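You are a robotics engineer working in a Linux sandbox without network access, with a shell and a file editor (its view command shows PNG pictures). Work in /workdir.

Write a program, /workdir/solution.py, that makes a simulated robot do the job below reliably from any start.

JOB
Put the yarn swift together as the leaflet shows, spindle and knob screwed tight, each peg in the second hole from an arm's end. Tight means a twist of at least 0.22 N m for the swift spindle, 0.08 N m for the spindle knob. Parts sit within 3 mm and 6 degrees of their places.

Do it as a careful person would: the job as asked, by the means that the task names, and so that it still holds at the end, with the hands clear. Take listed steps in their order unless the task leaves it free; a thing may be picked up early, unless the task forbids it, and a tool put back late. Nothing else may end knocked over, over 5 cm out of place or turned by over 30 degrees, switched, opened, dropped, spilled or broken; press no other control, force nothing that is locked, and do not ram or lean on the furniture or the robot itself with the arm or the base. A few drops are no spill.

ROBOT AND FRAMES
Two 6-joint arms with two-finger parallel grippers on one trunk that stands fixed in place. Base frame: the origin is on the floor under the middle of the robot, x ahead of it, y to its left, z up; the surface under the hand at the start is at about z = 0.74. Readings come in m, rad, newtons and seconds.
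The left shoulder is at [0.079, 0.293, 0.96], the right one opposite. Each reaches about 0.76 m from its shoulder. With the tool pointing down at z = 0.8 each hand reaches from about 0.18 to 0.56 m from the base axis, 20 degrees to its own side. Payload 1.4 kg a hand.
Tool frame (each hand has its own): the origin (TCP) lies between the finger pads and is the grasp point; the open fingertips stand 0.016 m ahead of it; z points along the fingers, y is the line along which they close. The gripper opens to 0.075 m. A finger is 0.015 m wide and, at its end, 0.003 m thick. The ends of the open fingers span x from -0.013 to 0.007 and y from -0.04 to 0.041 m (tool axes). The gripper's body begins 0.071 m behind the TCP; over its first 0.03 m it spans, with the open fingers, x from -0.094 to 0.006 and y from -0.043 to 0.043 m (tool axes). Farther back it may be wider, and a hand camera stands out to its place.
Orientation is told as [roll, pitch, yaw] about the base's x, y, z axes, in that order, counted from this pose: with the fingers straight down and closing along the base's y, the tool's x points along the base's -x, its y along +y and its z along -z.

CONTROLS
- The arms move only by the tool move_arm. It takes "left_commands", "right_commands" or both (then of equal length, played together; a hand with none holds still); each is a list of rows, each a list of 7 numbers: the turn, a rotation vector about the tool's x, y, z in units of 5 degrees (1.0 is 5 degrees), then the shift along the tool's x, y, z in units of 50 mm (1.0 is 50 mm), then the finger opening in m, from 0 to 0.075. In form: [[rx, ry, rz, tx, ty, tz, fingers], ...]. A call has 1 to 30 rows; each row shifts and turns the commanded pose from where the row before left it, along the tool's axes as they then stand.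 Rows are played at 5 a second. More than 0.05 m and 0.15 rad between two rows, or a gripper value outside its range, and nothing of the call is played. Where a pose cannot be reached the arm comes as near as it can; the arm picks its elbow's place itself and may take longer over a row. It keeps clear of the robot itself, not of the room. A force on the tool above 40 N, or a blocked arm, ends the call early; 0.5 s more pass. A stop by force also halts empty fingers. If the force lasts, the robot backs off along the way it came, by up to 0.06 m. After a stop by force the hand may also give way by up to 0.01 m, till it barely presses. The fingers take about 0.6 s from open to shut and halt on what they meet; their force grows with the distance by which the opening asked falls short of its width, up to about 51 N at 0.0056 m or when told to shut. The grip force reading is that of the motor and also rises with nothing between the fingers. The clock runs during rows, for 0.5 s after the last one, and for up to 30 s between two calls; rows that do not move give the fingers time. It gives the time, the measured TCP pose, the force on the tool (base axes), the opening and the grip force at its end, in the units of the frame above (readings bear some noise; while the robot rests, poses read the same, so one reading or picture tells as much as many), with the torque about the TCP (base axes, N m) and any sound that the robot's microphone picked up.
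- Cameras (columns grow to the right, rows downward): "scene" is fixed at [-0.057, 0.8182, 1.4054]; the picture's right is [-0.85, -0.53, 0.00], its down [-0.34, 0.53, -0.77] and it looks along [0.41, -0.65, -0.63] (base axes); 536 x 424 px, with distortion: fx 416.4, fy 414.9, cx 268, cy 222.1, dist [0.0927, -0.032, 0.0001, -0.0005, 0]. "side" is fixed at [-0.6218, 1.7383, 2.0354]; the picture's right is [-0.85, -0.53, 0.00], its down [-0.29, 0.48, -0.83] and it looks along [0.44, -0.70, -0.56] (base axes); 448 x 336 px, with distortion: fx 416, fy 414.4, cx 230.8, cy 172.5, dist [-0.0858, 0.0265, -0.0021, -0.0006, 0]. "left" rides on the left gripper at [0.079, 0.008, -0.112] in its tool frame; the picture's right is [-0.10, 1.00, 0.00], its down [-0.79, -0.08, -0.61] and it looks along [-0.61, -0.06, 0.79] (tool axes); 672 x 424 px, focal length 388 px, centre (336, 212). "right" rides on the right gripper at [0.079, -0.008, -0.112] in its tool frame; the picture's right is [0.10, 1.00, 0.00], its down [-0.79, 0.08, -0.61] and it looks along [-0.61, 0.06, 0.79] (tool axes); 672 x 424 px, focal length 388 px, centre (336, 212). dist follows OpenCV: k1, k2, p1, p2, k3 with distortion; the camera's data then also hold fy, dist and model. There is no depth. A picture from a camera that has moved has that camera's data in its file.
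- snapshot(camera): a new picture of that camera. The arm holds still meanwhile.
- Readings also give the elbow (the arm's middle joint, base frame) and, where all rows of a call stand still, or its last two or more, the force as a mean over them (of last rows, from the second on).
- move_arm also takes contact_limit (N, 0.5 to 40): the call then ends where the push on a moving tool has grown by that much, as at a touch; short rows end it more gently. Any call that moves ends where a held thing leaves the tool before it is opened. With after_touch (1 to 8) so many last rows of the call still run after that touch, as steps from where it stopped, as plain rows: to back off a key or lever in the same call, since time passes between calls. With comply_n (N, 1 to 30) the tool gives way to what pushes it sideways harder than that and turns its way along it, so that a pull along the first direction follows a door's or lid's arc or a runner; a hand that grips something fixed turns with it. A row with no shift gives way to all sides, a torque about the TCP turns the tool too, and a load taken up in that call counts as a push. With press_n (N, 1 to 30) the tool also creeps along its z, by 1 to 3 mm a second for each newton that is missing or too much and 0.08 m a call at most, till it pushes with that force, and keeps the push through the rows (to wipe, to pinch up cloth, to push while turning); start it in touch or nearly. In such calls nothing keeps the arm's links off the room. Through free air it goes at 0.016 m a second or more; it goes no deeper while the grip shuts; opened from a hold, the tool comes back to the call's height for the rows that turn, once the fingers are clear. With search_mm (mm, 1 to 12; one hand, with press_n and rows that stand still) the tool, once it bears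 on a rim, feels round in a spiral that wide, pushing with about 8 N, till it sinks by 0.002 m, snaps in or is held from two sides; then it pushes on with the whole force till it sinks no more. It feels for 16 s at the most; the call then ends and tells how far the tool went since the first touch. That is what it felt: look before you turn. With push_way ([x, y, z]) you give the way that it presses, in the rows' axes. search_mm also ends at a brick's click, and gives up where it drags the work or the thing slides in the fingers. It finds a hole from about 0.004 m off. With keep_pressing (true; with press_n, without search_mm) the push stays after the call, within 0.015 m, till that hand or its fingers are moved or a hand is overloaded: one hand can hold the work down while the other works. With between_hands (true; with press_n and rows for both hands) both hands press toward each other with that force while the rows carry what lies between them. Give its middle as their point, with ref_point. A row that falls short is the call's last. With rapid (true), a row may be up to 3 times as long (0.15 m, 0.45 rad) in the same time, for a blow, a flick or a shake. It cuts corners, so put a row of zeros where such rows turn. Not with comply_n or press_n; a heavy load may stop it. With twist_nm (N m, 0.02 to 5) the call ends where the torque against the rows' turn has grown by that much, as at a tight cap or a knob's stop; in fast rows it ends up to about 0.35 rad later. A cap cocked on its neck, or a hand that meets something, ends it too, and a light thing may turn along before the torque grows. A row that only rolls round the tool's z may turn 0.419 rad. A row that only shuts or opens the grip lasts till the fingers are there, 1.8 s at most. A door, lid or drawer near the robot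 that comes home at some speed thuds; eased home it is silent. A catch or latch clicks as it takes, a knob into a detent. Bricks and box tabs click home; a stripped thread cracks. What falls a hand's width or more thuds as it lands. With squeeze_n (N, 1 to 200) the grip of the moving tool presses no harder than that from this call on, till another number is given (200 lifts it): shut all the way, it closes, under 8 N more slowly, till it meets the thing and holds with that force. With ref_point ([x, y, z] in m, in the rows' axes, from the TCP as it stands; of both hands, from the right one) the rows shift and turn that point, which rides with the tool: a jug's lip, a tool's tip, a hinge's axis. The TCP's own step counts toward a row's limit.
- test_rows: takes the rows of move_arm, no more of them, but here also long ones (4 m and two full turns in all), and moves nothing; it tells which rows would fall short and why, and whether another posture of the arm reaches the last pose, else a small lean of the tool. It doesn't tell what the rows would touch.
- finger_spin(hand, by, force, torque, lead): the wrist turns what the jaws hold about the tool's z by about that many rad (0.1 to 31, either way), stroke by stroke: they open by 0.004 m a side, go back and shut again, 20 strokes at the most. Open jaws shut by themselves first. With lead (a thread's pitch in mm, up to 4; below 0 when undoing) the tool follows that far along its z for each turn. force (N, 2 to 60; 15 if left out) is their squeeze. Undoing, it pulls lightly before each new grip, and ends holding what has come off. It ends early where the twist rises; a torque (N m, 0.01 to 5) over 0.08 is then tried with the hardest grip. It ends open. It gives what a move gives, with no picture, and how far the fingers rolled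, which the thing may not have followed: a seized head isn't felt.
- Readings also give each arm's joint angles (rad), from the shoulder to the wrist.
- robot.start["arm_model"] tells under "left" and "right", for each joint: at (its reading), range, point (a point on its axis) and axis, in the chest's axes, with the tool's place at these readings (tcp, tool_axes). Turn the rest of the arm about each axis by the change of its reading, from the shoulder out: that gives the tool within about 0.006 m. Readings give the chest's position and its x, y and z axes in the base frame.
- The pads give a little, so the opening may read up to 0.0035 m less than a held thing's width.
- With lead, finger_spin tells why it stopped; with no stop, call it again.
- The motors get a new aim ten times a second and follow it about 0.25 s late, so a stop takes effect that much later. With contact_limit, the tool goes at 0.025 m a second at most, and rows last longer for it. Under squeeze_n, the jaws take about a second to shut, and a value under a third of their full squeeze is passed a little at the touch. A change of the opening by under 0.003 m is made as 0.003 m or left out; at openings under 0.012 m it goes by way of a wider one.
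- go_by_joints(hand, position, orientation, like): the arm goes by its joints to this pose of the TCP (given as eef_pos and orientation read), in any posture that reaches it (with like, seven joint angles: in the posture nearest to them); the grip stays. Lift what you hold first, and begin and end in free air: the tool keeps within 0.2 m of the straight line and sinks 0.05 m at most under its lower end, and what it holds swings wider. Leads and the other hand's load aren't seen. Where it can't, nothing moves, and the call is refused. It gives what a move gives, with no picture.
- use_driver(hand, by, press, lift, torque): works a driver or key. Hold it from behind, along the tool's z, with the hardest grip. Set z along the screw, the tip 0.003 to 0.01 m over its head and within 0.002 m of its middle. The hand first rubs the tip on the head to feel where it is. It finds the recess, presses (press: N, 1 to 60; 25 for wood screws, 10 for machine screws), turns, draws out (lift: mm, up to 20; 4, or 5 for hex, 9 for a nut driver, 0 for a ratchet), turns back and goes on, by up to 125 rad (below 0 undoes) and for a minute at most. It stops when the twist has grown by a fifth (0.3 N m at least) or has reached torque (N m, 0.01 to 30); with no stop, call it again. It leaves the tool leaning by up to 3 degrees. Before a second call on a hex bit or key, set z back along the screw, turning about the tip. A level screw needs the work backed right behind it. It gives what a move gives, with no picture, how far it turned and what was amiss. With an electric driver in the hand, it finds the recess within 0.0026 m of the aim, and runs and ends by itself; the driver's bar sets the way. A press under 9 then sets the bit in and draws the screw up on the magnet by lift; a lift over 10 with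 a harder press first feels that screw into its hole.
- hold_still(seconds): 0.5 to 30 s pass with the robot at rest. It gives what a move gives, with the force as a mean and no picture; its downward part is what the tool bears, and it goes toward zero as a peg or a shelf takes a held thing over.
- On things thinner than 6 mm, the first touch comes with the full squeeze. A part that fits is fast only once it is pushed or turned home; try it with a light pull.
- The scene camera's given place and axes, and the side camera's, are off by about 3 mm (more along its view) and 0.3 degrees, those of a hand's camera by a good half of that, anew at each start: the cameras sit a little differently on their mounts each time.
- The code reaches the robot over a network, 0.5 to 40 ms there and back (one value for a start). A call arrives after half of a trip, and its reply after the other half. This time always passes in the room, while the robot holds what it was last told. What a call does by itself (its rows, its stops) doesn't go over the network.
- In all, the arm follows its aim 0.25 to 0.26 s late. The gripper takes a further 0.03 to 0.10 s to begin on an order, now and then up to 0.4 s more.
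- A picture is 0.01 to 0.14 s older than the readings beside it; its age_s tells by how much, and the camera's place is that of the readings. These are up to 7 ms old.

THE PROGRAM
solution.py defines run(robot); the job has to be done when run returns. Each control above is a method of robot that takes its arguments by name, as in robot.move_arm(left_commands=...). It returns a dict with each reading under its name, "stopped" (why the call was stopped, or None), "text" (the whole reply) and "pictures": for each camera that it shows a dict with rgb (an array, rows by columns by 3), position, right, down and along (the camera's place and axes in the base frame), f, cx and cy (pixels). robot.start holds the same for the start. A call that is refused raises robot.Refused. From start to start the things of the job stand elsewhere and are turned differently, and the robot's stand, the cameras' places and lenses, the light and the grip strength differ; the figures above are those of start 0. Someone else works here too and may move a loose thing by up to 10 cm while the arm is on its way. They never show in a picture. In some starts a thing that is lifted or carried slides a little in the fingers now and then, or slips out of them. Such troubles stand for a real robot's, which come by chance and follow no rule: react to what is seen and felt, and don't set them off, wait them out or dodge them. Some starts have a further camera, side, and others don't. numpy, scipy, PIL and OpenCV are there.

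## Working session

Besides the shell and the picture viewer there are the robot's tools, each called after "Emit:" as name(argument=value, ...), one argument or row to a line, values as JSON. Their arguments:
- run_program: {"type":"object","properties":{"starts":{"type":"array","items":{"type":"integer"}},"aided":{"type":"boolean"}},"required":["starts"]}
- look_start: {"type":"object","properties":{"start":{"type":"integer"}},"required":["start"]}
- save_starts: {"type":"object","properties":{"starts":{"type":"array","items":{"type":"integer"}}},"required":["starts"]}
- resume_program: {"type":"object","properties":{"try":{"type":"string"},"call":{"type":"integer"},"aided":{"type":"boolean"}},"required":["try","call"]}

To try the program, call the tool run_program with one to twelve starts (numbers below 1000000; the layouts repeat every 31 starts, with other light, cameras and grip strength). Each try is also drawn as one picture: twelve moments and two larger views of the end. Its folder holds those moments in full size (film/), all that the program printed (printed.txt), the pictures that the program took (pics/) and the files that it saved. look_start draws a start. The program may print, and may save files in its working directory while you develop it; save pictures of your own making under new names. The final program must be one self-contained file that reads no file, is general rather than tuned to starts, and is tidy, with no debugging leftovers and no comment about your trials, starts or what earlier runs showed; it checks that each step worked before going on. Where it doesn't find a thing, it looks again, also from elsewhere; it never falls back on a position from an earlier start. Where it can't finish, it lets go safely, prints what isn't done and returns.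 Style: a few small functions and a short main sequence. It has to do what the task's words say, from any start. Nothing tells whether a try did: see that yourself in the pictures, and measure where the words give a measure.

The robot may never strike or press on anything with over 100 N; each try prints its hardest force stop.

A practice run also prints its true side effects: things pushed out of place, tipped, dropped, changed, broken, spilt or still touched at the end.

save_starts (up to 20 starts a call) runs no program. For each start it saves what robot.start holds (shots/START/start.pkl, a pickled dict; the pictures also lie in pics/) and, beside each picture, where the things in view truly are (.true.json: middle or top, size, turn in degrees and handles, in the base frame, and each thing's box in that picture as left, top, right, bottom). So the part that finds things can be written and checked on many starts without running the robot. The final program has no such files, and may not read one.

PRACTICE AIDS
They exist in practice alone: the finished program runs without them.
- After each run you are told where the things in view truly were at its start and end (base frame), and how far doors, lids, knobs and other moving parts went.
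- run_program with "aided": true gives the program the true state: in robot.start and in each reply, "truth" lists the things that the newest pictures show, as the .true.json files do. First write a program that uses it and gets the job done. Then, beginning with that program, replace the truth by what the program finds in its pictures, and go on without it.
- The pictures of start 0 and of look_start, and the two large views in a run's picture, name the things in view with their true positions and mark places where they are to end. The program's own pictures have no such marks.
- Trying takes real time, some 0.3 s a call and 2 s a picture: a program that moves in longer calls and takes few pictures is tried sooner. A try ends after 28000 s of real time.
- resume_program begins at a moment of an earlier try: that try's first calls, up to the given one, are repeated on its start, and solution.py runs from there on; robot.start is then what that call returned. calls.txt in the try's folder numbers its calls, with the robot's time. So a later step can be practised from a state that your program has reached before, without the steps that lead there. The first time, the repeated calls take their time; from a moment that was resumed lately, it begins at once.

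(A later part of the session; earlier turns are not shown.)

```bash
cd /workdir; cat src/h_plan.py src/i_steps.py
```

```text
# ---------------------------------------------------------------- room to move, and ways to hold things

CELL, CORNER = 0.002, np.array([-0.1, -0.8])
MARGINS = (0.002, 0.005, 0.01, 0.02)
CROWDING = np.array([np.inf, 2.0, 0.6, 0.15, 0.0])
JOINT_MARGINS = np.array([0.1, 0.1, 0.25, 0.06, 0.1, 0.12])


class Relief:
    """The height of the things on the table, cell by cell, grown by each of the margins."""

    def __init__(self, things):
        top = np.zeros((550, 850), np.float32)
        pieces = [apply(thing.T, corners) for thing in things for _, corners in thing.shape.hulls]
        for corners in sorted(pieces, key=lambda corners: corners[:, 2].max()):
            cv2.fillConvexPoly(top, cv2.convexHull(self.cells(corners)[:, ::-1].copy()), corners[:, 2].max())
        discs = [cv2.getStructuringElement(cv2.MORPH_ELLIPSE, (2 * round(m / CELL) + 1,) * 2) for m in MARGINS]
        self.tops = np.dstack([np.maximum(cv2.dilate(top, disc) + m, TABLE - 0.001) for m, disc in zip(MARGINS, discs)])

    @staticmethod
    def cells(points):
        return np.clip(np.round((points[..., :2] - CORNER) / CELL), 0, [549, 849]).astype(np.int32)

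    def crowding(self, poses, points):
        """For each pose, the cost of how near these points come to anything."""
        points = points @ np.swapaxes(poses[:, :3, :3], 1, 2) + poses[:, None, :3, 3]
        cells = self.cells(points)
        return CROWDING[(points[..., 2:] > self.tops[cells[..., 0], cells[..., 1]]).all(1).sum(1)]


def strain(hand, poses):
    """For each pose of the tool, the cost of how near the joints are to their ends."""
    q = hand.joints(poses)
    spare = np.nan_to_num(np.minimum(q - LIMITS[:, 0], LIMITS[:, 1] - q), nan=-1.0) / JOINT_MARGINS
    return np.where(spare.min(-1) > 1, (1.5 / np.maximum(spare, 1) ** 2).sum(-1), np.inf)


def hand_skin(opening):
    return gripper(round(opening * 500) * 2).skin


def cost(hand, poses, relief, opening):
    """For each pose of the tool, how awkward it is; infinite if it is out of reach or in something's way."""
    total = strain(hand, poses)
    reached = np.isfinite(total)
    total[reached] += relief.crowding(poses[reached], hand_skin(opening))
    return total


class Grip(NamedTuple):
    """How a kind of part is held."""
    width: float
    depth: float  # how far ahead of the TCP the fingers pinch it
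    floor: float  # the fingertips stay above this z of the part
    pitch: float  # the lean of the hand that shows its fit best
    offsets: tuple = (0.0,)  # places along a bar
    necks: tuple = ()  # places along its axis, with their widths, for when it lies on its side


class Way(NamedTuple):
    """One way to hold a part: the hand faces by the yaw, leans forward by the pitch and sideways by the lean."""
    yaw: float
    pitch: float
    offset: float
    width: float
    lean: float = 0.0

    @property
    def opening(self):
        return self.width + (0.013 if self.lean else 0.02)


FOOT_GRIP = Grip(0.044, 0.004, -0.007, 0.25, (0, 0.037, 0.05, -0.05, 0.075, -0.075))
ARM_GRIP = Grip(0.032, 0.008, -0.005, 0.25, (0, 0.031, 0.045, -0.045, 0.07, -0.07, 0.1, -0.1))
GRIPS = {"lower foot": FOOT_GRIP, "upper foot": FOOT_GRIP, "lower arm": ARM_GRIP, "upper arm": ARM_GRIP,
         "spindle": Grip(0.034, 0.003, -0.021, 0.55, necks=((-0.012, 0.034), (0.027, 0.0075), (-0.039, 0.0078))),
         "ring": Grip(0.03, 0.011, -0.003, 0.45), "knob": Grip(0.03, 0.006, -0.0075, 0.45, necks=((0, 0.03),)),
         "peg": Grip(0.012, 0.0, -0.008, 0.7, necks=((0.003, 0.012),))}
PITCHES = (-0.3, 0, 0.15, 0.3, 0.45, 0.6, 0.75, 0.9)
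TURNS = np.arange(24) * np.pi / 12


def is_bar(thing):
    return thing.shape.radius > 0.12


def lies(thing):
    return abs(thing.T[2, 2]) < 0.6


def tool_at(yaw, pitch):
    return rot(Z * yaw) @ rot(-Y * pitch) @ DOWN


def ways_to_hold(thing):
    """Every way to hold the thing as it lies or stands."""
    grip, product = GRIPS[thing.name], itertools.product
    if is_bar(thing):
        return [Way(*way) for way in product((0, np.pi), PITCHES, grip.offsets, [grip.width], (0, -0.18, 0.18))]
    if lies(thing):
        ways = [Way(yaw, pitch, *neck) for yaw, pitch, neck in product((0, np.pi), np.arange(-0.9, 0.91, 0.1), grip.necks)]
        return [way for way in ways if not thing.shape.contains(apply(inv(thing.T) @ grasp(thing, way), hand_skin(way.width + 0.006)))]
    return [Way(yaw, pitch, 0, grip.width) for yaw, pitch in product(TURNS, PITCHES[5:] if thing.name == "peg" else PITCHES)]


def grasp(thing, way):
    """The pose of the tool for one of those ways."""
    grip, T, yaw = GRIPS[thing.name], thing.T, way.yaw
    depth = 0.009 if lies(thing) and way.width < 0.02 else grip.depth
    below = (0.016 - depth) * np.cos(way.pitch) + 0.007 * abs(np.sin(way.pitch)) + 0.015 * abs(way.lean)
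    yaw += heading(T[:3, 0]) if is_bar(thing) else heading(T[:3, 2]) if lies(thing) else 0
    along = np.cos(yaw) * X + np.sin(yaw) * Y
    if lies(thing):
        pinch = apply(T, Z * way.offset)
        pinch[2] = max(pinch[2], TABLE + 0.002 + below)
    else:
        pinch = apply(T, Z * (grip.floor + below)) + way.offset * unit(along - T[:3, 2] * (along @ T[:3, 2]))
    R = rot(along * way.lean) @ tool_at(yaw, way.pitch)
    return pose(pinch - R[:, 2] * depth, R)


def before(T):
    """Where the tool waits and looks before a grasp at T."""
    return raised(T @ pose(-0.025 * Z), 0.025)


def variants(thing, T):
    """The poses in which the thing looks the same as at T."""
    return np.array([T @ pose(R=rot(Z * turn)) for turn in ((0, np.pi) if is_bar(thing) else TURNS)])


def delivery(hand, thing, holds, width, goals, rise, relief):
    """For each hold (the tool in the thing's frame) and each goal, the cost of setting the thing there from above."""
    poses = (goals[None] @ holds[:, None]).reshape(-1, 4, 4)
    above = poses.copy()
    above[:, 2, 3] += rise
    total = strain(hand, above) / 2 + 1.5 * np.abs(np.arcsin(np.clip(-poses[:, 2, 0], -1, 1)) - GRIPS[thing.name].pitch)
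    reached = np.isfinite(total)
    total[reached] += cost(hand, poses[reached], relief, width + 0.012)
    return total.reshape(len(holds), len(goals))


def pickups(hands, thing, relief):
    """The ways in which the hands can take the thing up: cost, hand and way."""
    found = []
    for opening, group in itertools.groupby(sorted(ways_to_hold(thing), key=lambda way: way.opening), lambda way: way.opening):
        ways = list(group)
        poses = np.array([grasp(thing, way) for way in ways])
        waits = np.array([before(T) for T in poses])
        dislike = [15 * abs(way.offset) + (way.offset < 0) + 15 * abs(way.lean) if is_bar(thing) else 0 for way in ways]
        for hand in hands:
            total = dislike + cost(hand, poses, relief, opening) + cost(hand, waits, relief, opening) / 3
            total += 0.15 * np.nan_to_num(np.abs(hand.joints(waits) - hand.joints(hand.T))).max(1)
            found += [(value, hand, way) for value, way in zip(total, ways) if np.isfinite(value)]
    return found


def plan_move(options, thing, goal, rise, relief):
    """Of these pickups, the cheapest one that also takes the thing to the goal."""
    best, goals, known = (np.inf, None, None), variants(thing, goal), {}
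    for value, hand, way in sorted(options, key=lambda option: option[0]):
        if value >= best[0]:
            break
        key = (hand, way[1:4]) if not is_bar(thing) and not lies(thing) else (hand, way[:4])
        if key not in known:
            hold = inv(thing.T) @ grasp(thing, way._replace(lean=0))
            known[key] = delivery(hand, thing, hold[None], way.width, goals, rise, relief).min()
        if value + known[key] < best[0]:
            best = (value + known[key], hand, way)
    return best


def within_reach(hand, read):
    """This reading, drawn towards the arm's base or away from it till the arm can get there."""
    out = unit((read[:3, 3] - shoulder(hand.sign)) * [1, 1, 0])
    for shift in sorted(np.arange(-0.25, 0.1, 0.01), key=abs):
        if slack(inverse(hand.sign, moved(read, out * shift))) > 0.04:
            return moved(read, out * shift)
    return None


def route(hand, goal, relief):
    """Readings that lead to the goal: up, across by the joints as low as is safe, and down."""
    points = hand.shape.skin
    if hand.held:
        points = np.vstack([points, apply(hand.held.local, hand.held.shape.skin)])
    ends, error = (hand.arm.read, hand.reading(goal)), (inv(hand.arm.read) @ hand.T, inv(hand.reading(goal)) @ goal)
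    lowest = [apply(T, points)[:, 2].min() for T in (hand.T, goal)]
    best = (np.inf, None)
    for height, bow in itertools.product((0.765, 0.79, 0.82, 0.85, 0.88, 0.91, 0.94), (0, -0.3, 0.3)):
        tops = [within_reach(hand, raised(T, max(height - low, 0))) for T, low in zip(ends, lowest)]
        if any(T is None for T in tops):
            continue
        qa, qb = inverse(hand.sign, np.array(tops))
        shares = np.linspace(0, 1, int(np.abs((qb - qa) * [1.2, 1.2, 1, 1, 1, 1]).max() / 0.115) + 2 + 3 * (bow != 0))
        q = qa + np.outer(shares, qb - qa) + np.outer(np.sin(np.pi * shares), bow * np.array([0, 1, -1.2, 0.2, 0, 0]))
        across = [forward(hand.sign, joints)[0] for joints in q]
        path = line(ends[0], tops[0], 0.03)[:-1] + across + line(tops[1], ends[1], 0.025)
        dense = np.array([between(A, B, k) @ between(*error, share) for A, B, share in zip(across, across[1:], shares)
                          for k in (0.33, 0.67, 1)])
        near = [np.linalg.norm(dense[:, :3, 3] - T[:3, 3], axis=1) < 0.03 for T in (hand.T, goal)]
        crowding = relief.crowding(dense, points)
        total = 8 * np.where(near[0] | near[1], np.where(crowding > 2, np.inf, 0), crowding).max() + 0.05 * len(path)
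        if slack(q).min() > 0.02 and total < best[0]:
            best = (total, path)
    if best[1] is None:
        raise Trouble(f"the {hand.name} hand finds no clear way")
    return best[1]


# ---------------------------------------------------------------- taking, carrying and fitting parts

def obstacles(bench, *but):
    return Relief([thing for thing in bench.things + bench.fixtures if thing not in but])


def travel(bench, hand, T):
    """Bring the tool to T, after getting the other hand out of the way."""
    for other in bench.hands:
        park = pose([0.17, 0.56 * other.sign, 0.95], tool_at(1.15 * other.sign, 0.1))
        if other is not hand and norm(other.p - park[:3, 3]) > 0.08:
            other.lag = np.zeros(6)
            other.play(route(other, park, obstacles(bench)))
    hand.lag = np.zeros(6)
    hand.play(route(hand, T, obstacles(bench, hand.held)))


def must_see(bench, hand, *things):
    seen = bench.look(hand)
    for thing in things:
        if seen.get(thing) is False:
            raise Trouble(f"the {thing.name} is not where it was")


def reach_for(bench, hand, thing, way):
    """Put the open fingers round the thing."""
    hand.grip = way.opening
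    travel(bench, hand, before(grasp(thing, way)))
    must_see(bench, hand, thing)
    hand.trim()
    hand.go(raised(grasp(thing, way), 0.02), raised(grasp(thing, way), 0.005))
    must_see(bench, hand, thing)
    hand.settle(grasp(thing, way), 0.001, tries=2)


def close_on(bench, hand, thing, width):
    """Shut the fingers, which centres the thing between them and turns it flat against them."""
    hand.fingers(0)
    if abs(hand.opening - width) > 0.004:
        raise Trouble(f"the fingers have not closed on the {thing.name}")
    local = inv(hand.T) @ thing.T
    if is_bar(thing):
        local = moved(local, turn=swing(local[:3, 1], Y * np.sign(local[1, 1])))
    else:
        local = moved(local, turn=swing(local[:3, 2], unit(local[:3, 2] * [1, 0, 1])))
    bench.belief.put(thing, moved(local, -Y * local[1, 3]), [0.0015, 0.0007, 0.0015, 0.008, 0.02, 0.008], hand)
    hand.held = thing


def take(bench, hand, thing, way):
    reach_for(bench, hand, thing, way)
    close_on(bench, hand, thing, way.width)
    hand.go(raised(hand.T, 0.02), within_reach(hand, raised(hand.T, 0.035)), stride=0.012)
    must_see(bench, hand, thing)


def let_go(bench, hand, carrier=None):
    thing, hand.held = hand.held, None
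    hand.fingers(hand.opening + 0.014)
    bench.belief.hand_over(thing, carrier)
    bench.belief.loosen(thing, [0.001] * 3 + [0.01] * 3)


def withdraw(bench, hand):
    hand.go(raised(hand.T, 0.02), within_reach(hand, before(hand.T)))
    return bench.look(hand)


def best_variant(bench, hand, goal, rise):
    thing = hand.held
    goals = variants(thing, goal)
    costs = delivery(hand, thing, inv(thing.local)[None], hand.opening, goals, rise, obstacles(bench, thing))[0]
    if not np.isfinite(costs.min()):
        raise Trouble(f"the {thing.name} can't be brought to its place as it is held")
    return goals[costs.argmin()]


def set_down(bench, hand, goal):
    """Put the held thing on the table."""
    thing = hand.held
    goal = best_variant(bench, hand, goal, 0.02)
    travel(bench, hand, raised(goal, 0.02) @ inv(thing.local))
    must_see(bench, hand, thing)
    hand.trim()
    hand.go(raised(goal, -0.002) @ inv(thing.local), stride=0.007)
    let_go(bench, hand)
    bench.belief.observe(thing, ROOM, goal, np.diag(1 / np.square([1, 1, 0.0003, 0.003, 0.003, 1])))
    withdraw(bench, hand)


class Joint(NamedTuple):
    """Where a part goes on its base."""
    base: Thing
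    seat: np.ndarray
    entry: float  # how far above its seat the part begins to engage
    mouth: float = 0.0  # where on the part's axis that happens
    male: bool = False
    rest: float = 0.0  # how far above its seat it stays until it is screwed down


def height(thing, joint):
    return (inv(joint.base.T @ joint.seat) @ thing.T)[2, 3]


def cross_lap(bench, hand, joint):
    """Lay the held foot into the other's notch: tilted, so that first one pair of walls and then the other find each other."""
    thing, base = hand.held, joint.base
    seat = inv(base.T) @ best_variant(bench, hand, base.T @ joint.seat, 0.04)
    along = (base.T @ seat)[:3, 0] * np.sign(inv(thing.local)[0, 3])
    across = np.cross(Z, along)

    def at(u, v, h, pitch, roll):
        turn = np.radians(across * pitch - along * roll)
        return moved(base.T @ seat, (along * u + across * v + Z * h) / 1000, turn) @ inv(thing.local)

    travel(bench, hand, at(3, -26, 38, 6, 0))
    must_see(bench, hand, thing, base)
    hand.trim()
    hand.go(at(3, -12, 29, 6, 0))
    must_see(bench, hand, thing, base)
    hand.settle(at(3, -12, 28, 6, 0), 0.0012, tries=2)
    hand.go(at(3, -12, 21, 6, 0), at(-2.5, -12, 20.5, 6, 0), at(-2, -12, 16, 4, 3), at(0, -12, 10.5, 0, 8), stride=0.007)
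    bench.belief.loosen(base, SLIDE)
    must_see(bench, hand, thing)
    NOTE(bench, 'lap1', thing, base.T @ seat)
    if height(thing, joint) < 0.015:
        hand.go(at(0, 3.5, 10.5, 0, 8), at(0, 3.5, 6, 0, 4), at(0, 1.5, 2, 0, 0), at(0, 0, -2, 0, 0), stride=0.007)
        bench.belief.loosen(base, SLIDE)
        must_see(bench, hand, thing)
        NOTE(bench, 'lap2', thing, base.T @ seat)
    return height(thing, joint) < 0.003


def plug(bench, hand, joint):
    """Put the held part's tenon into its hole, or its hole on the pin."""
    thing, base = hand.held, joint.base
    seat = inv(base.T) @ raised(best_variant(bench, hand, raised(base.T @ joint.seat, joint.rest), joint.entry + 0.02), -joint.rest)
    side = (base.T @ seat @ inv(thing.local))[:3, 1]

    def at(shift, h, tilt=0.0):
        T = moved(base.T @ seat, side * shift / 1000 + Z * (joint.entry + h / 1000))
        turn = np.cross(Z, side) * np.radians(tilt if joint.male else -tilt)
        return moved(T, turn=turn, about=apply(T, Z * joint.mouth)) @ inv(thing.local)

    travel(bench, hand, at(-25 * (not joint.male), 18))
    must_see(bench, hand, thing, base)
    for attempt in range(4):
        tilt = 9 * ((attempt + MODE) % 2)
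        start = -tilt / 6
        hand.trim()
        hand.go(at(start, 5, tilt))
        must_see(bench, hand, thing)
        hand.settle(at(start, 3, tilt), 0.0006)
        NOTE(bench, 'hover %d' % tilt, thing, at(0, 0) @ thing.local, joint.mouth)
        if tilt:
            hand.go(at(start, -3, tilt), at(3.5, -3.5, tilt), at(3.5, -5, tilt / 2), at(1.5, -6), at(0, -7), stride=0.005)
        else:
            hand.go(at(0, -7), stride=0.004)
        bench.belief.loosen(root(base), SLIDE / 2)
        must_see(bench, hand, thing)
        NOTE(bench, 'pressed', thing, at(0, 0) @ thing.local, joint.mouth)
        if height(thing, joint) < joint.entry - 0.003:
            hand.go(at(0, (joint.rest - joint.entry) * 1000 - 3), stride=0.006)
            must_see(bench, hand, thing)
            NOTE(bench, 'home', thing, base.T @ seat)
            return True
        hand.go(at(0, 5))
    return False


def root(thing):
    return root(thing.carrier) if thing.carrier else thing


def screw(bench, thing, joint, torque):
    """Turn the part from above till it is tight."""
    relief, width = obstacles(bench, thing), GRIPS[thing.name].width
    plans = []
    for hand in bench.hands:
        poses = np.array([grasp(thing, Way(yaw, 0, 0, width)) for yaw in TURNS])
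        costs = cost(hand, poses, relief, width + 0.02) + np.nan_to_num(np.abs(hand.joints(poses)[:, 5]))
        plans.append((costs.min() + norm(hand.p - thing.p), hand.name, hand, Way(TURNS[costs.argmin()], 0, 0, width)))
    _, _, hand, way = min(plans)
    reach_for(bench, hand, thing, way)
    for _ in range(4):
        hand.note(bench.robot.finger_spin(hand=hand.name, by=20, force=20, torque=torque, lead=1.25))
        text = hand.reply["text"]
        hand.rest()
        bench.belief.loosen(root(thing), SLIDE * 3)
        bench.belief.loosen(thing, [0.0003, 0.0003, 0.003, 0.005, 0.005, 0])
        bench.look(hand)
        NOTE(bench, 'screwed', thing, joint.base.T @ joint.seat)
        if height(thing, joint) < 0.0012:
            break
    hand.grip = hand.opening + 0.006
    withdraw(bench, hand)


def rests(bench, thing, relief, count):
    """Some free places on the table where the thing could be put for a while."""
    rng = np.random.default_rng(0)
    places = np.c_[rng.uniform([0.26, -0.3], [0.58, 0.5], (1500, 2)), np.full(1500, thing.p[2])]
    poses = np.array([pose(p, rot(Z * yaw) @ thing.T[:3, :3]) for p, yaw in zip(places, rng.uniform(-np.pi, np.pi, 1500))])
    return poses[relief.crowding(poses, thing.shape.skin) == 0][:count]


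def fetch(bench, thing, goal, rise):
    """Take the thing up so that it can go to the goal; if no one grasp will do, move it to a better place first."""
    for _ in range(3):
        relief = obstacles(bench, thing)
        options = pickups(bench.hands, thing, relief)
        total, hand, way = plan_move(options, thing, goal, rise, relief)
        P('PLAN', thing.name, '%.1f' % total, hand and hand.name, way and np.round(way, 3))
        best = (total - 5, None)
        for rest in rests(bench, thing, relief, 40) if total > 8 and thing.name != "peg" else ():
            there = Thing(thing.name, thing.shape, rest)
            first = plan_move(options, thing, rest, 0.02, relief)
            if first[0] < best[0]:
                both_moves = first[0] + plan_move(pickups(bench.hands, there, relief), there, goal, rise, relief)[0]
                best = min(best, (both_moves, rest, *first[1:]), key=lambda plan: plan[0])
        if best[1] is None:
            break
        P('PLAN relay %.1f' % best[0], best[1][:3, 3], best[2].name, np.round(best[3], 3))
        take(bench, best[2], thing, best[3])
        set_down(bench, best[2], best[1])
    if hand is None:
        raise Trouble(f"no plan for the {thing.name}")
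    take(bench, hand, thing, way)
    return hand


def mount(bench, thing, joint, fit=plug):
    for _ in range(2):
        hand = fetch(bench, thing, joint.base.T @ raised(joint.seat, joint.rest), joint.entry + 0.02)
        done = any(fit(bench, hand, joint) for _ in range(2))
        let_go(bench, hand, joint.base)
        withdraw(bench, hand)
        NOTE(bench, 'left', thing, joint.base.T @ joint.seat)
        if done:
            return
        raise Trouble("not in")
```

```bash
cd /workdir; cat exp/e5.py dev/hooks.py dev/dv.py dev/build.sh dev/lg.sh dev/show.sh dev/lay.py dev/fake.py dev/fakes.sh dev/x.sh
```

```text
MODE=START//31%2
def choose_site(B):
    rel=obstacles(B,part(B,'lower foot'),part(B,'upper foot'))
    S=np.array([pose([x,y,0.752],rot(Z*a)) for x in np.arange(.35,.52,.015) for y in np.arange(-.1,.5,.02) for a in np.arange(12)*np.pi/12])
    Q=pose(R=rot(Z*np.pi/2)); up=pose(Z*.062)
    pts=np.vstack([LOWER_FOOT.skin,apply(Q,UPPER_FOOT.skin),apply(up,LOWER_ARM.skin),apply(up@Q,LOWER_ARM.skin)])
    c=rel.crowding(S,pts)+Relief([part(B,'upper foot')]).crowding(S,LOWER_FOOT.skin); p=S[:,:3,3]
    c+=1e3*(np.linalg.norm(p[:,:2]-[.06,.3],axis=1)>.43)+10*np.linalg.norm(p[:,:2]-[.36,0.0],axis=1)+.2*np.abs(wrap(np.arctan2(S[:,1,0],S[:,0,0])-heading(part(B,'lower foot').T[:3,0]),np.pi))
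    return S[c.argmin()]
def run(robot):
    B=Bench(Rob(robot)); from_truth(B); L,R=B.hands
    B.look(L); B.look(R)
    lf,uf,sp,ring,la,ua,kn=[part(B,n) for n in ('lower foot','upper foot','spindle','ring','lower arm','upper arm','knob')]
    Q=rot(Z*np.pi/2)
    try:
        site=choose_site(B); P('site',site[:3,3],np.degrees(heading(site[:3,0])))
        set_down(B,fetch(B,lf,site,0.02),site)
        mount(B,uf,Joint(lf,pose(R=Q),0.021),cross_lap); B.belief.pin(uf,lf,min(variants(uf,pose(R=Q)),key=lambda T:norm(gap(T,uf.local))),[.0003]*3+[.003]*3); checkpoint(B,'feet')
        j=Joint(lf,pose(Z*.037),0.02,-0.045,True,0.009); mount(B,sp,j); checkpoint(B,'spindle_in')
        screw(B,sp,j,0.3); checkpoint(B,'spindle')
        mount(B,ring,Joint(sp,pose(Z*.0117),0.0383,-0.005)); checkpoint(B,'ring')
        s=inv(sp.T)@lf.T@pose(Z*.0617,Q); s[:2,3]=0
        mount(B,la,Joint(sp,s,0.0283,-0.008)); checkpoint(B,'la')
        mount(B,ua,Joint(la,pose(R=Q),0.0203,0.0)); checkpoint(B,'ua')
        j=Joint(sp,pose(Z*.0442),0.0123,-0.0115,False,0.008); mount(B,kn,j); checkpoint(B,'knob_on')
        screw(B,kn,j,0.12); checkpoint(B,'knob')
        holes=sorted([Joint(a,pose([x,0,.043]),0.014,-0.049,True) for a in (la,ua) for x in (-.14,.14)],key=lambda j:-norm((j.base.T@j.seat)[:3,3]-shoulder(-1)))
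        pegs=[t for t in B.things if t.name=='peg']
        for j in holes:
            peg=min(pegs,key=lambda t:plan_move(pickups(B.hands,t,obstacles(B,t)),t,j.base.T@j.seat,0.03,obstacles(B,t))[0]); pegs.remove(peg)
            try: mount(B,peg,j); checkpoint(B,'peg%d'%len(pegs))
            except Trouble as e:
                if 'no plan' not in str(e): raise
    except Trouble as e:
        P('TROUBLE',e); checkpoint(B,'trouble')
# development hooks: logging, checkpoints
LOG=open('log.txt','w')
exec(open('/workdir/dev/lay.py').read())
def P(*a): print(*a,file=LOG); LOG.flush()
class Rob:
    _is_robot=True
    def __init__(s,r,n=0): s.r=r; s.start=r.start; s.n=n; s.Refused=r.Refused; s.truth=r.start.get('truth'); s.npic=0; s.t=r.start.get('time_s',0)
    def __getattr__(s,name):
        f=getattr(s.r,name)
        def g(**kw):
            try: o=f(**kw)
            except s.Refused as e:
                P('   REFUSED',name,e); raise
            if name!='test_rows': s.n+=1
            s.truth=o.get('truth',s.truth); s.t=o.get('time_s',s.t)
            if name=='snapshot': s.last_pic=o['pictures'][kw['camera']]; s.npic+=1; return o
            side=kw.get('hand') or ('left' if 'left_commands' in kw or 'right_commands' not in kw else 'right')
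            opt={k:(round(v,3) if isinstance(v,float) else v) for k,v in kw.items() if 'commands' not in k and k!='hand'}
            extra=[l for l in o['text'].split('\n') if not l.startswith(('time_s','left_e','right_e','left_o','right_o','left_c','right_c','left_f','right_f','left_g','right_g','left_j','right_j','chest','left joints','right joints','truth'))]
            if side+'_eef_pos' in o:
                P('   #%d %.1fs'%(s.n,s.t),side[0],name if name!='move_arm' else '%dr'%len(kw[side+'_commands']),opt or '',o[side+'_eef_pos'],'F',o[side+'_contact_force'],'M',o[side+'_ft_torque'],'g %.4f %.0f'%(o[side+'_opening'],o[side+'_gripper_force']),' | '.join(extra)[:400])
            else: P('   ',name,o['text'][:400])
            return o
        return g
LOOKS=[]
_sight=Bench.sight
def sight(self,view,thing,others):
    T0=inv(view.camera.T)@thing.T; r=_sight(self,view,thing,others)
    d=gap(view.camera.T@T0,thing.T)
    self.note=getattr(self,'note',[])+['%s%s'%(thing.name.replace('lower ','L').replace('upper ','U'),('(%.0f,%.0f,%.0f|%.1f)'%(*d[:3]*1000,np.degrees(norm(d[3:]))) if norm(d[:3])>.001 or norm(d[3:])>.01 else '') if r else {False:'!',None:'.'}[r])]
    return r
Bench.sight=sight
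_look=Bench.look
def look(self,hand,*a,**k):
    self.note=[]; state=dumps(self); r=_look(self,hand,*a,**k)
    P(' look %d'%len(LOOKS),hand.name,' '.join(self.note))
    pic=self.robot.last_pic; cam=getattr(hand,'camera',hand)
    LOOKS.append(dict(state=state,n=self.robot.n,pic=dict(pic,rgb=None,png=cv2.imencode('.png',np.asarray(pic['rgb'],np.uint8))[1]),cam=cam.T,things=[(t.name,t.T) for t in self.things],hands=[(h.T,h.opening) for h in self.hands],truth=self.robot.truth,side=hand.name))
    with open('looks.pkl','ab') as f: pickle.dump(LOOKS[-1],f); LOOKS[-1]=None
    return r
Bench.look=look
def checkpoint(B,name,**extra):
    P('== checkpoint',name,'call',B.robot.n)
    open('cp_%s.pkl'%name,'wb').write(dumps((B,B.robot.n,extra)))
def restore(robot,path):
    r=Rob(robot); B,r.n,extra=loads(open(path,'rb').read(),r); return B
def from_truth(B):
    for t in truth_things(layout(START%31)):
        B.things.append(B.belief.enter(t,[.002,.002,.0002,.001,.001,.015 if t.shape.radius>.06 or abs(t.T[2,2])<.6 else 1e-4]))
    B.fixtures+=[Thing('leaflet',LEAFLET,pose([*t['centre'][:2],TABLE],rot(Z*np.radians(t['yaw']+90)))) for t in layout(START%31) if t['name']=='leaflet']
def part(B,name): return [t for t in B.things if t.name==name][0]
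def versus(B):
    for u in truth_things(B.robot.truth or []):
        c=[t for t in B.things if t.name==u.name or 'arm' in t.name and 'arm' in u.name]
        if c:
            t=min(c,key=lambda t:norm(t.p-u.p)); P('    truth',u.name,u.p.round(3).tolist(),'est-true',((t.p-u.p)*1000).round(1))
def NOTE(B,tag,t,T,mouth=0):
    d=gap(T@pose(Z*mouth),t.T@pose(Z*mouth)); tr=[u for u in truth_things(B.robot.truth or []) if u.name==t.name or 'arm' in t.name and 'arm' in u.name]
    u=min(tr,key=lambda u:norm(u.p-t.p)) if tr else None
    P('>>',t.name,tag,'off',(d[:3]*1000).round(1),'tilt',np.degrees(swing(T[:3,2],t.T[:3,2]))[:2].round(1),'yaw %.1f'%wrap(np.degrees(d[5]),180) if t.shape.radius>.12 else '', 'true %s y%.0f est-true %s'%(u.p.round(3).tolist(),np.degrees(heading(u.T[:3,0])),((t.p-u.p)*1000).round(1)) if u else '')
START=int(os.getcwd().split('start')[-1]) if 'start' in os.getcwd() else 0
# development helpers (exec'd after the sources)
import pickle,sys,time,json,io,os,glob
sys.path.insert(0,'/workdir/dev')
from mont import mont
np.set_printoptions(suppress=True,linewidth=200,precision=2)
NAMES={'lower swift foot':'lower foot','upper swift foot':'upper foot','bearing ring':'ring','yarn peg':'peg','swift spindle':'spindle','spindle knob':'knob','peg block':'block'}
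def shape_of(n):
    return {'lower foot':LOWER_FOOT,'upper foot':UPPER_FOOT,'ring':RING,'lower arm':LOWER_ARM,'upper arm':UPPER_ARM,'peg':PEG,'spindle':SPINDLE,'knob':KNOB,'block':BLOCK}.get(n)
def truth_things(truth):
    out=[]
    for t in truth:
        n=t['name']
        if 'size' not in t or n=='leaflet': continue
        n=NAMES.get(n) or ('upper arm' if t['tilt']>90 else 'lower arm')
        R=rot(Z*np.radians(t['yaw']))
        if n=='spindle' and t['tilt']>20: R=R@rot(Y*np.radians(t['tilt']))
        out.append(Thing(n,shape_of(n),pose(t['centre'],R)))
    return out
def draw(view,things,scale=2,gamma=1.0,spacing=4.0,only=None):
    im=(255*(np.clip(view.rgb,0,255)[:,:,::-1]/255)**gamma).astype(np.uint8)
    im=cv2.resize(im,None,fx=scale,fy=scale,interpolation=cv2.INTER_CUBIC)
    for t in only or things:
        if not len(t.shape.edges): continue
        rows,nr,ol=view.edges(t,[o for o in things if o is not t],spacing)
        if not len(rows): continue
        px=view.project(apply(t.T,rows[:,:3])); off,w=view.probe(px,nr,ol,rows[:,12]==HOLE,4)
        for u,o,k in zip(px,off,w):
            c=(0,255,0) if abs(o)<1.5 and k>.25 else (0,0,255)
            q=(u+0.5)*scale-0.5
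            cv2.circle(im,(int(round(q[0]*8)),int(round(q[1]*8))),8 if scale>1.5 else 5,c,-1,cv2.LINE_AA,3)
    return im
def Tof(read,side):
    return pose(read[side+'_eef_pos'],Rotation.from_euler('xyz',read[side+'_orientation']).as_matrix()@DOWN)
def fmt(d): return '%s mm %s deg'%((np.asarray(d[:3])*1000).round(1),np.degrees(d[3:]).round(1))
class _P(pickle.Pickler):
    def persistent_id(s,o):
        if hasattr(o,'_is_robot'): return 'robot'
        if isinstance(o,Shape) and len(o.edges)==0 and len(o.hulls)==8: return ('gripper',round(o.hulls[4][1][:,1].max()*-2000))
        if isinstance(o,(type,Shape,Thing)):
            for k,v in globals().items():
                if v is o and (k.isupper() or isinstance(o,type) and o.__module__==Shape.__module__): return k
def dumps(o):
    f=io.BytesIO(); _P(f).dump(o); return f.getvalue()
def loads(b,robot=None):
    u=pickle.Unpickler(io.BytesIO(b)); u.persistent_load=lambda k: robot if k=='robot' else gripper(k[1]) if isinstance(k,tuple) else globals()[k]; return u.load()
def load_looks(run):
    L=[];f=open(glob.glob('/workdir/runs/%s*'%run)[0]+'/looks.pkl','rb')
    while True:
        try: L.append(pickle.load(f))
        except EOFError: return L
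def scene_of(l):
    v=View(dict(l['pic'],rgb=cv2.imdecode(l['pic']['png'],1)),Thing('c',local=l['cam']))
    return v,[Thing(n,shape_of(n),T) for n,T in l['things'] if shape_of(n)]+[Thing('h',gripper(round(o*500)*2),T) for T,o in l['hands']]
#!/bin/bash
# usage: dev/build.sh files... : dev build of solution.py
cd /workdir; cat src/[a-y]_*.py dev/dv.py dev/hooks.py "$@" > solution.py; python3 -m py_compile solution.py
#!/bin/bash
# usage: dev/lg.sh [run prefix] : prints a run's log
cd /workdir; d=$(ls -d runs/${1}*/ | tail -1); echo $d; sed 's/left_mean force[^|]*| right_mean force: [^]]*]//; s/the force on the tool changed by as much as was asked; the commanded pose now lies on the row.s line, as far along as the tool got/TOUCH/; s/, /,/g' $d/log.txt | cut -c1-${2:-300}
#!/bin/bash
# usage: dev/show.sh RUN "i j k" [scale] [cols] [crop l t r b (upright picture)] : overlays of looks -> m.png ; RAW=1 for no overlay
cd /workdir; dev/x.sh "$@" <<'F'
L=[];f=open(glob.glob('runs/%s*'%sys.argv[1])[0]+'/looks.pkl','rb')
while True:
    try: L.append(pickle.load(f))
    except EOFError: break
sc=float(sys.argv[3]) if len(sys.argv)>3 else 1; ims=[]
for i in map(int,sys.argv[2].split()):
    l=L[i]; v=View(dict(l['pic'],rgb=cv2.imdecode(l['pic']['png'],1)),Thing('c',local=l['cam']))
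    th=[Thing(n,shape_of(n),T) for n,T in l['things'] if shape_of(n)]+[Thing('h',gripper(round(o*500)*2),T) for T,o in l['hands']]
    v0=v.rgb
    if os.environ.get('RAW'): v.rgb=cv2.imdecode(l['pic']['png'],1) if 'dist' not in l['pic'] else v.rgb; th=[]
    im=draw(v,th,sc,float(os.environ.get('GAMMA',0.85)))
    if l['side'] in('left','right'): im=im[::-1,::-1]
    if len(sys.argv)>5: a,b,c,d=[int(int(x)*sc) for x in sys.argv[5:9]]; im=im[b:d,a:c]
    im=np.ascontiguousarray(im); cv2.putText(im,'%d #%d'%(i,l['n']),(3,16),0,0.55,(0,255,255),1); ims.append(im)
mont(ims,'m.png',int(sys.argv[4]) if len(sys.argv)>4 else 2)
F
def layout(s):
    T={}
    for c in ['scene','left','right','side']:
        try: t=json.load(open(f'/workdir/shots/{s}/pics/000_{c}.true.json'))['things']
        except: continue
        for x in t: T.setdefault((x['name'],tuple(x.get('centre',()))),x)
    return list(T.values())
def topdown(things,label='',sc=420,extra=None):
    im=np.full((int(.75*sc),int(1.2*sc),3),255,np.uint8)
    px=lambda p:np.stack([(0.75-np.asarray(p)[...,1])*sc,(0.8-np.asarray(p)[...,0])*sc],-1).astype(np.int32)
    for sg in (1,-1):
        for r in (.49,.6): cv2.circle(im,tuple(px(shoulder(sg)).tolist()),int(r*sc),(220,220,220),1)
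    col={'lower foot':(0,120,0),'upper foot':(0,200,120),'lower arm':(200,0,0),'upper arm':(250,150,0),'ring':(120,120,120),'knob':(0,0,255),'spindle':(200,0,200),'peg':(0,0,0),'block':(100,170,220)}
    for t in sorted(things,key=lambda t:t.name!='block'):
        for _,c in t.shape.hulls: cv2.fillConvexPoly(im,cv2.convexHull(px(apply(t.T,c))),col.get(t.name,(180,180,180)))
    for a,b in extra or []: cv2.line(im,tuple(px(a).tolist()),tuple(px(b).tolist()),(0,0,255),1)
    cv2.putText(im,str(label),(3,16),0,.55,(0,0,0),1); cv2.rectangle(im,(0,0),(im.shape[1]-1,im.shape[0]-1),(0,0,0))
    return im
class FakeArm: local=np.zeros(18)
class FakeHand:
    def __init__(s,sign): s.sign=sign; s.name='left' if sign>0 else 'right'; s.T=pose([.3,.3*sign,.95],DOWN); s.arm=FakeArm()
    def joints(s,poses): return inverse(s.sign,poses)
    def __repr__(s): return s.name[0]
def fixtures(truth):
    l=[t for t in truth if t['name']=='leaflet']
    return [Thing('stand',STAND)]+[Thing('leaflet',LEAFLET,pose([*t['centre'][:2],TABLE],rot(Z*np.radians(t['yaw']+90)))) for t in l]
# a kinematic stand-in: perfect motion, no pictures; for catching errors in the planning code
import sys,os,pickle,numpy as np,importlib.util,time
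s=int(sys.argv[1]); d='/tmp/fake_start%d'%s; os.makedirs(d,exist_ok=True); os.chdir(d)
ns={'__name__':'sol'}; import types; m=types.ModuleType('sol'); sys.modules['sol']=m; exec(open('/workdir/solution.py').read(),m.__dict__)
globals().update({k:v for k,v in m.__dict__.items() if not k.startswith('__')})
class Fake:
    Refused=RuntimeError
    def __init__(f):
        f.start=pickle.load(open('/workdir/shots/%d/start.pkl'%(s%31),'rb')); f.T={k:Tof(f.start,k) for k in('left','right')}; f.o={k:.075 for k in f.T}; f.t=0; f.B=None
    def reply(f):
        r=dict(stopped=None,text='',time_s=f.t)
        for k,T in f.T.items():
            r.update({k+'_eef_pos':T[:3,3].round(4).tolist(),k+'_orientation':Rotation.from_matrix(T[:3,:3]@DOWN.T).as_euler('xyz').tolist(),k+'_contact_force':[0,0,0],k+'_ft_torque':[0,0,0],k+'_opening':f.o[k],k+'_gripper_force':0,k+'_joint angles':[0]*7})
        return r
    def move_arm(f,left_commands=None,right_commands=None,**kw):
        for k,rows in(('left',left_commands),('right',right_commands)):
            for r in rows or []:
                assert norm(r[3:6])<=1.0001 and norm(np.radians(np.array(r[:3])*5))<=.1501 or kw.get('rapid') or norm(r[:2])+norm(r[3:6])<1e-9,r
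                f.T[k]=f.T[k]@pose(np.array(r[3:6])*.05,rot(np.radians(np.array(r[:3])*5)))
                q=inverse(1 if k=='left' else -1,f.T[k])
                if slack(q)<0: P('UNREACHABLE',q)
                if r[6]>0: f.o[k]=r[6]
                elif f.o[k]>0 and not f.hand(k).held: f.o[k]=sys._getframe(4).f_locals.get('width',.03)
        f.t+=.5+.2*len(left_commands or right_commands); return f.reply()
    def hand(f,k): return f.B.hands[k=='right']
    def go_by_joints(f,**kw): f.t+=.9; return f.reply()
    def finger_spin(f,**kw): f.t+=20; return f.reply()
F=Fake()
def look(B,hand,*a,**k): F.B=B; return {t:True for t in B.things}
m.Bench.look=look; m.Bench.sight=lambda *a:True
t=time.time(); m.run(F); print(s,'robot %.0f s, cpu %.0f s'%(F.t,time.time()-t))
#!/bin/bash
cd /workdir; printf '%s\n' "$@" | OMP_NUM_THREADS=1 OPENBLAS_NUM_THREADS=1 xargs -P2 -I{} sh -c 'python3 dev/fake.py {} > /tmp/fake{}.out 2>&1'
for s in "$@"; do tail -4 /tmp/fake$s.out; grep "${PAT:-PLAN\|TROUB\|site\|UNRE}" /tmp/fake_start$s/log.txt; done
#!/bin/bash
# usage: dev/x.sh <<'E' ... E : runs a snippet after all sources + helpers
cd /workdir; f=$(mktemp /tmp/xXXXX.py); cat src/[a-y]_*.py dev/dv.py - > $f; OMP_NUM_THREADS=1 OPENBLAS_NUM_THREADS=1 python3 $f "$@"
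```

```bash
cd /workdir; dev/build.sh exp/e5.py
```

```text
(no output)
```

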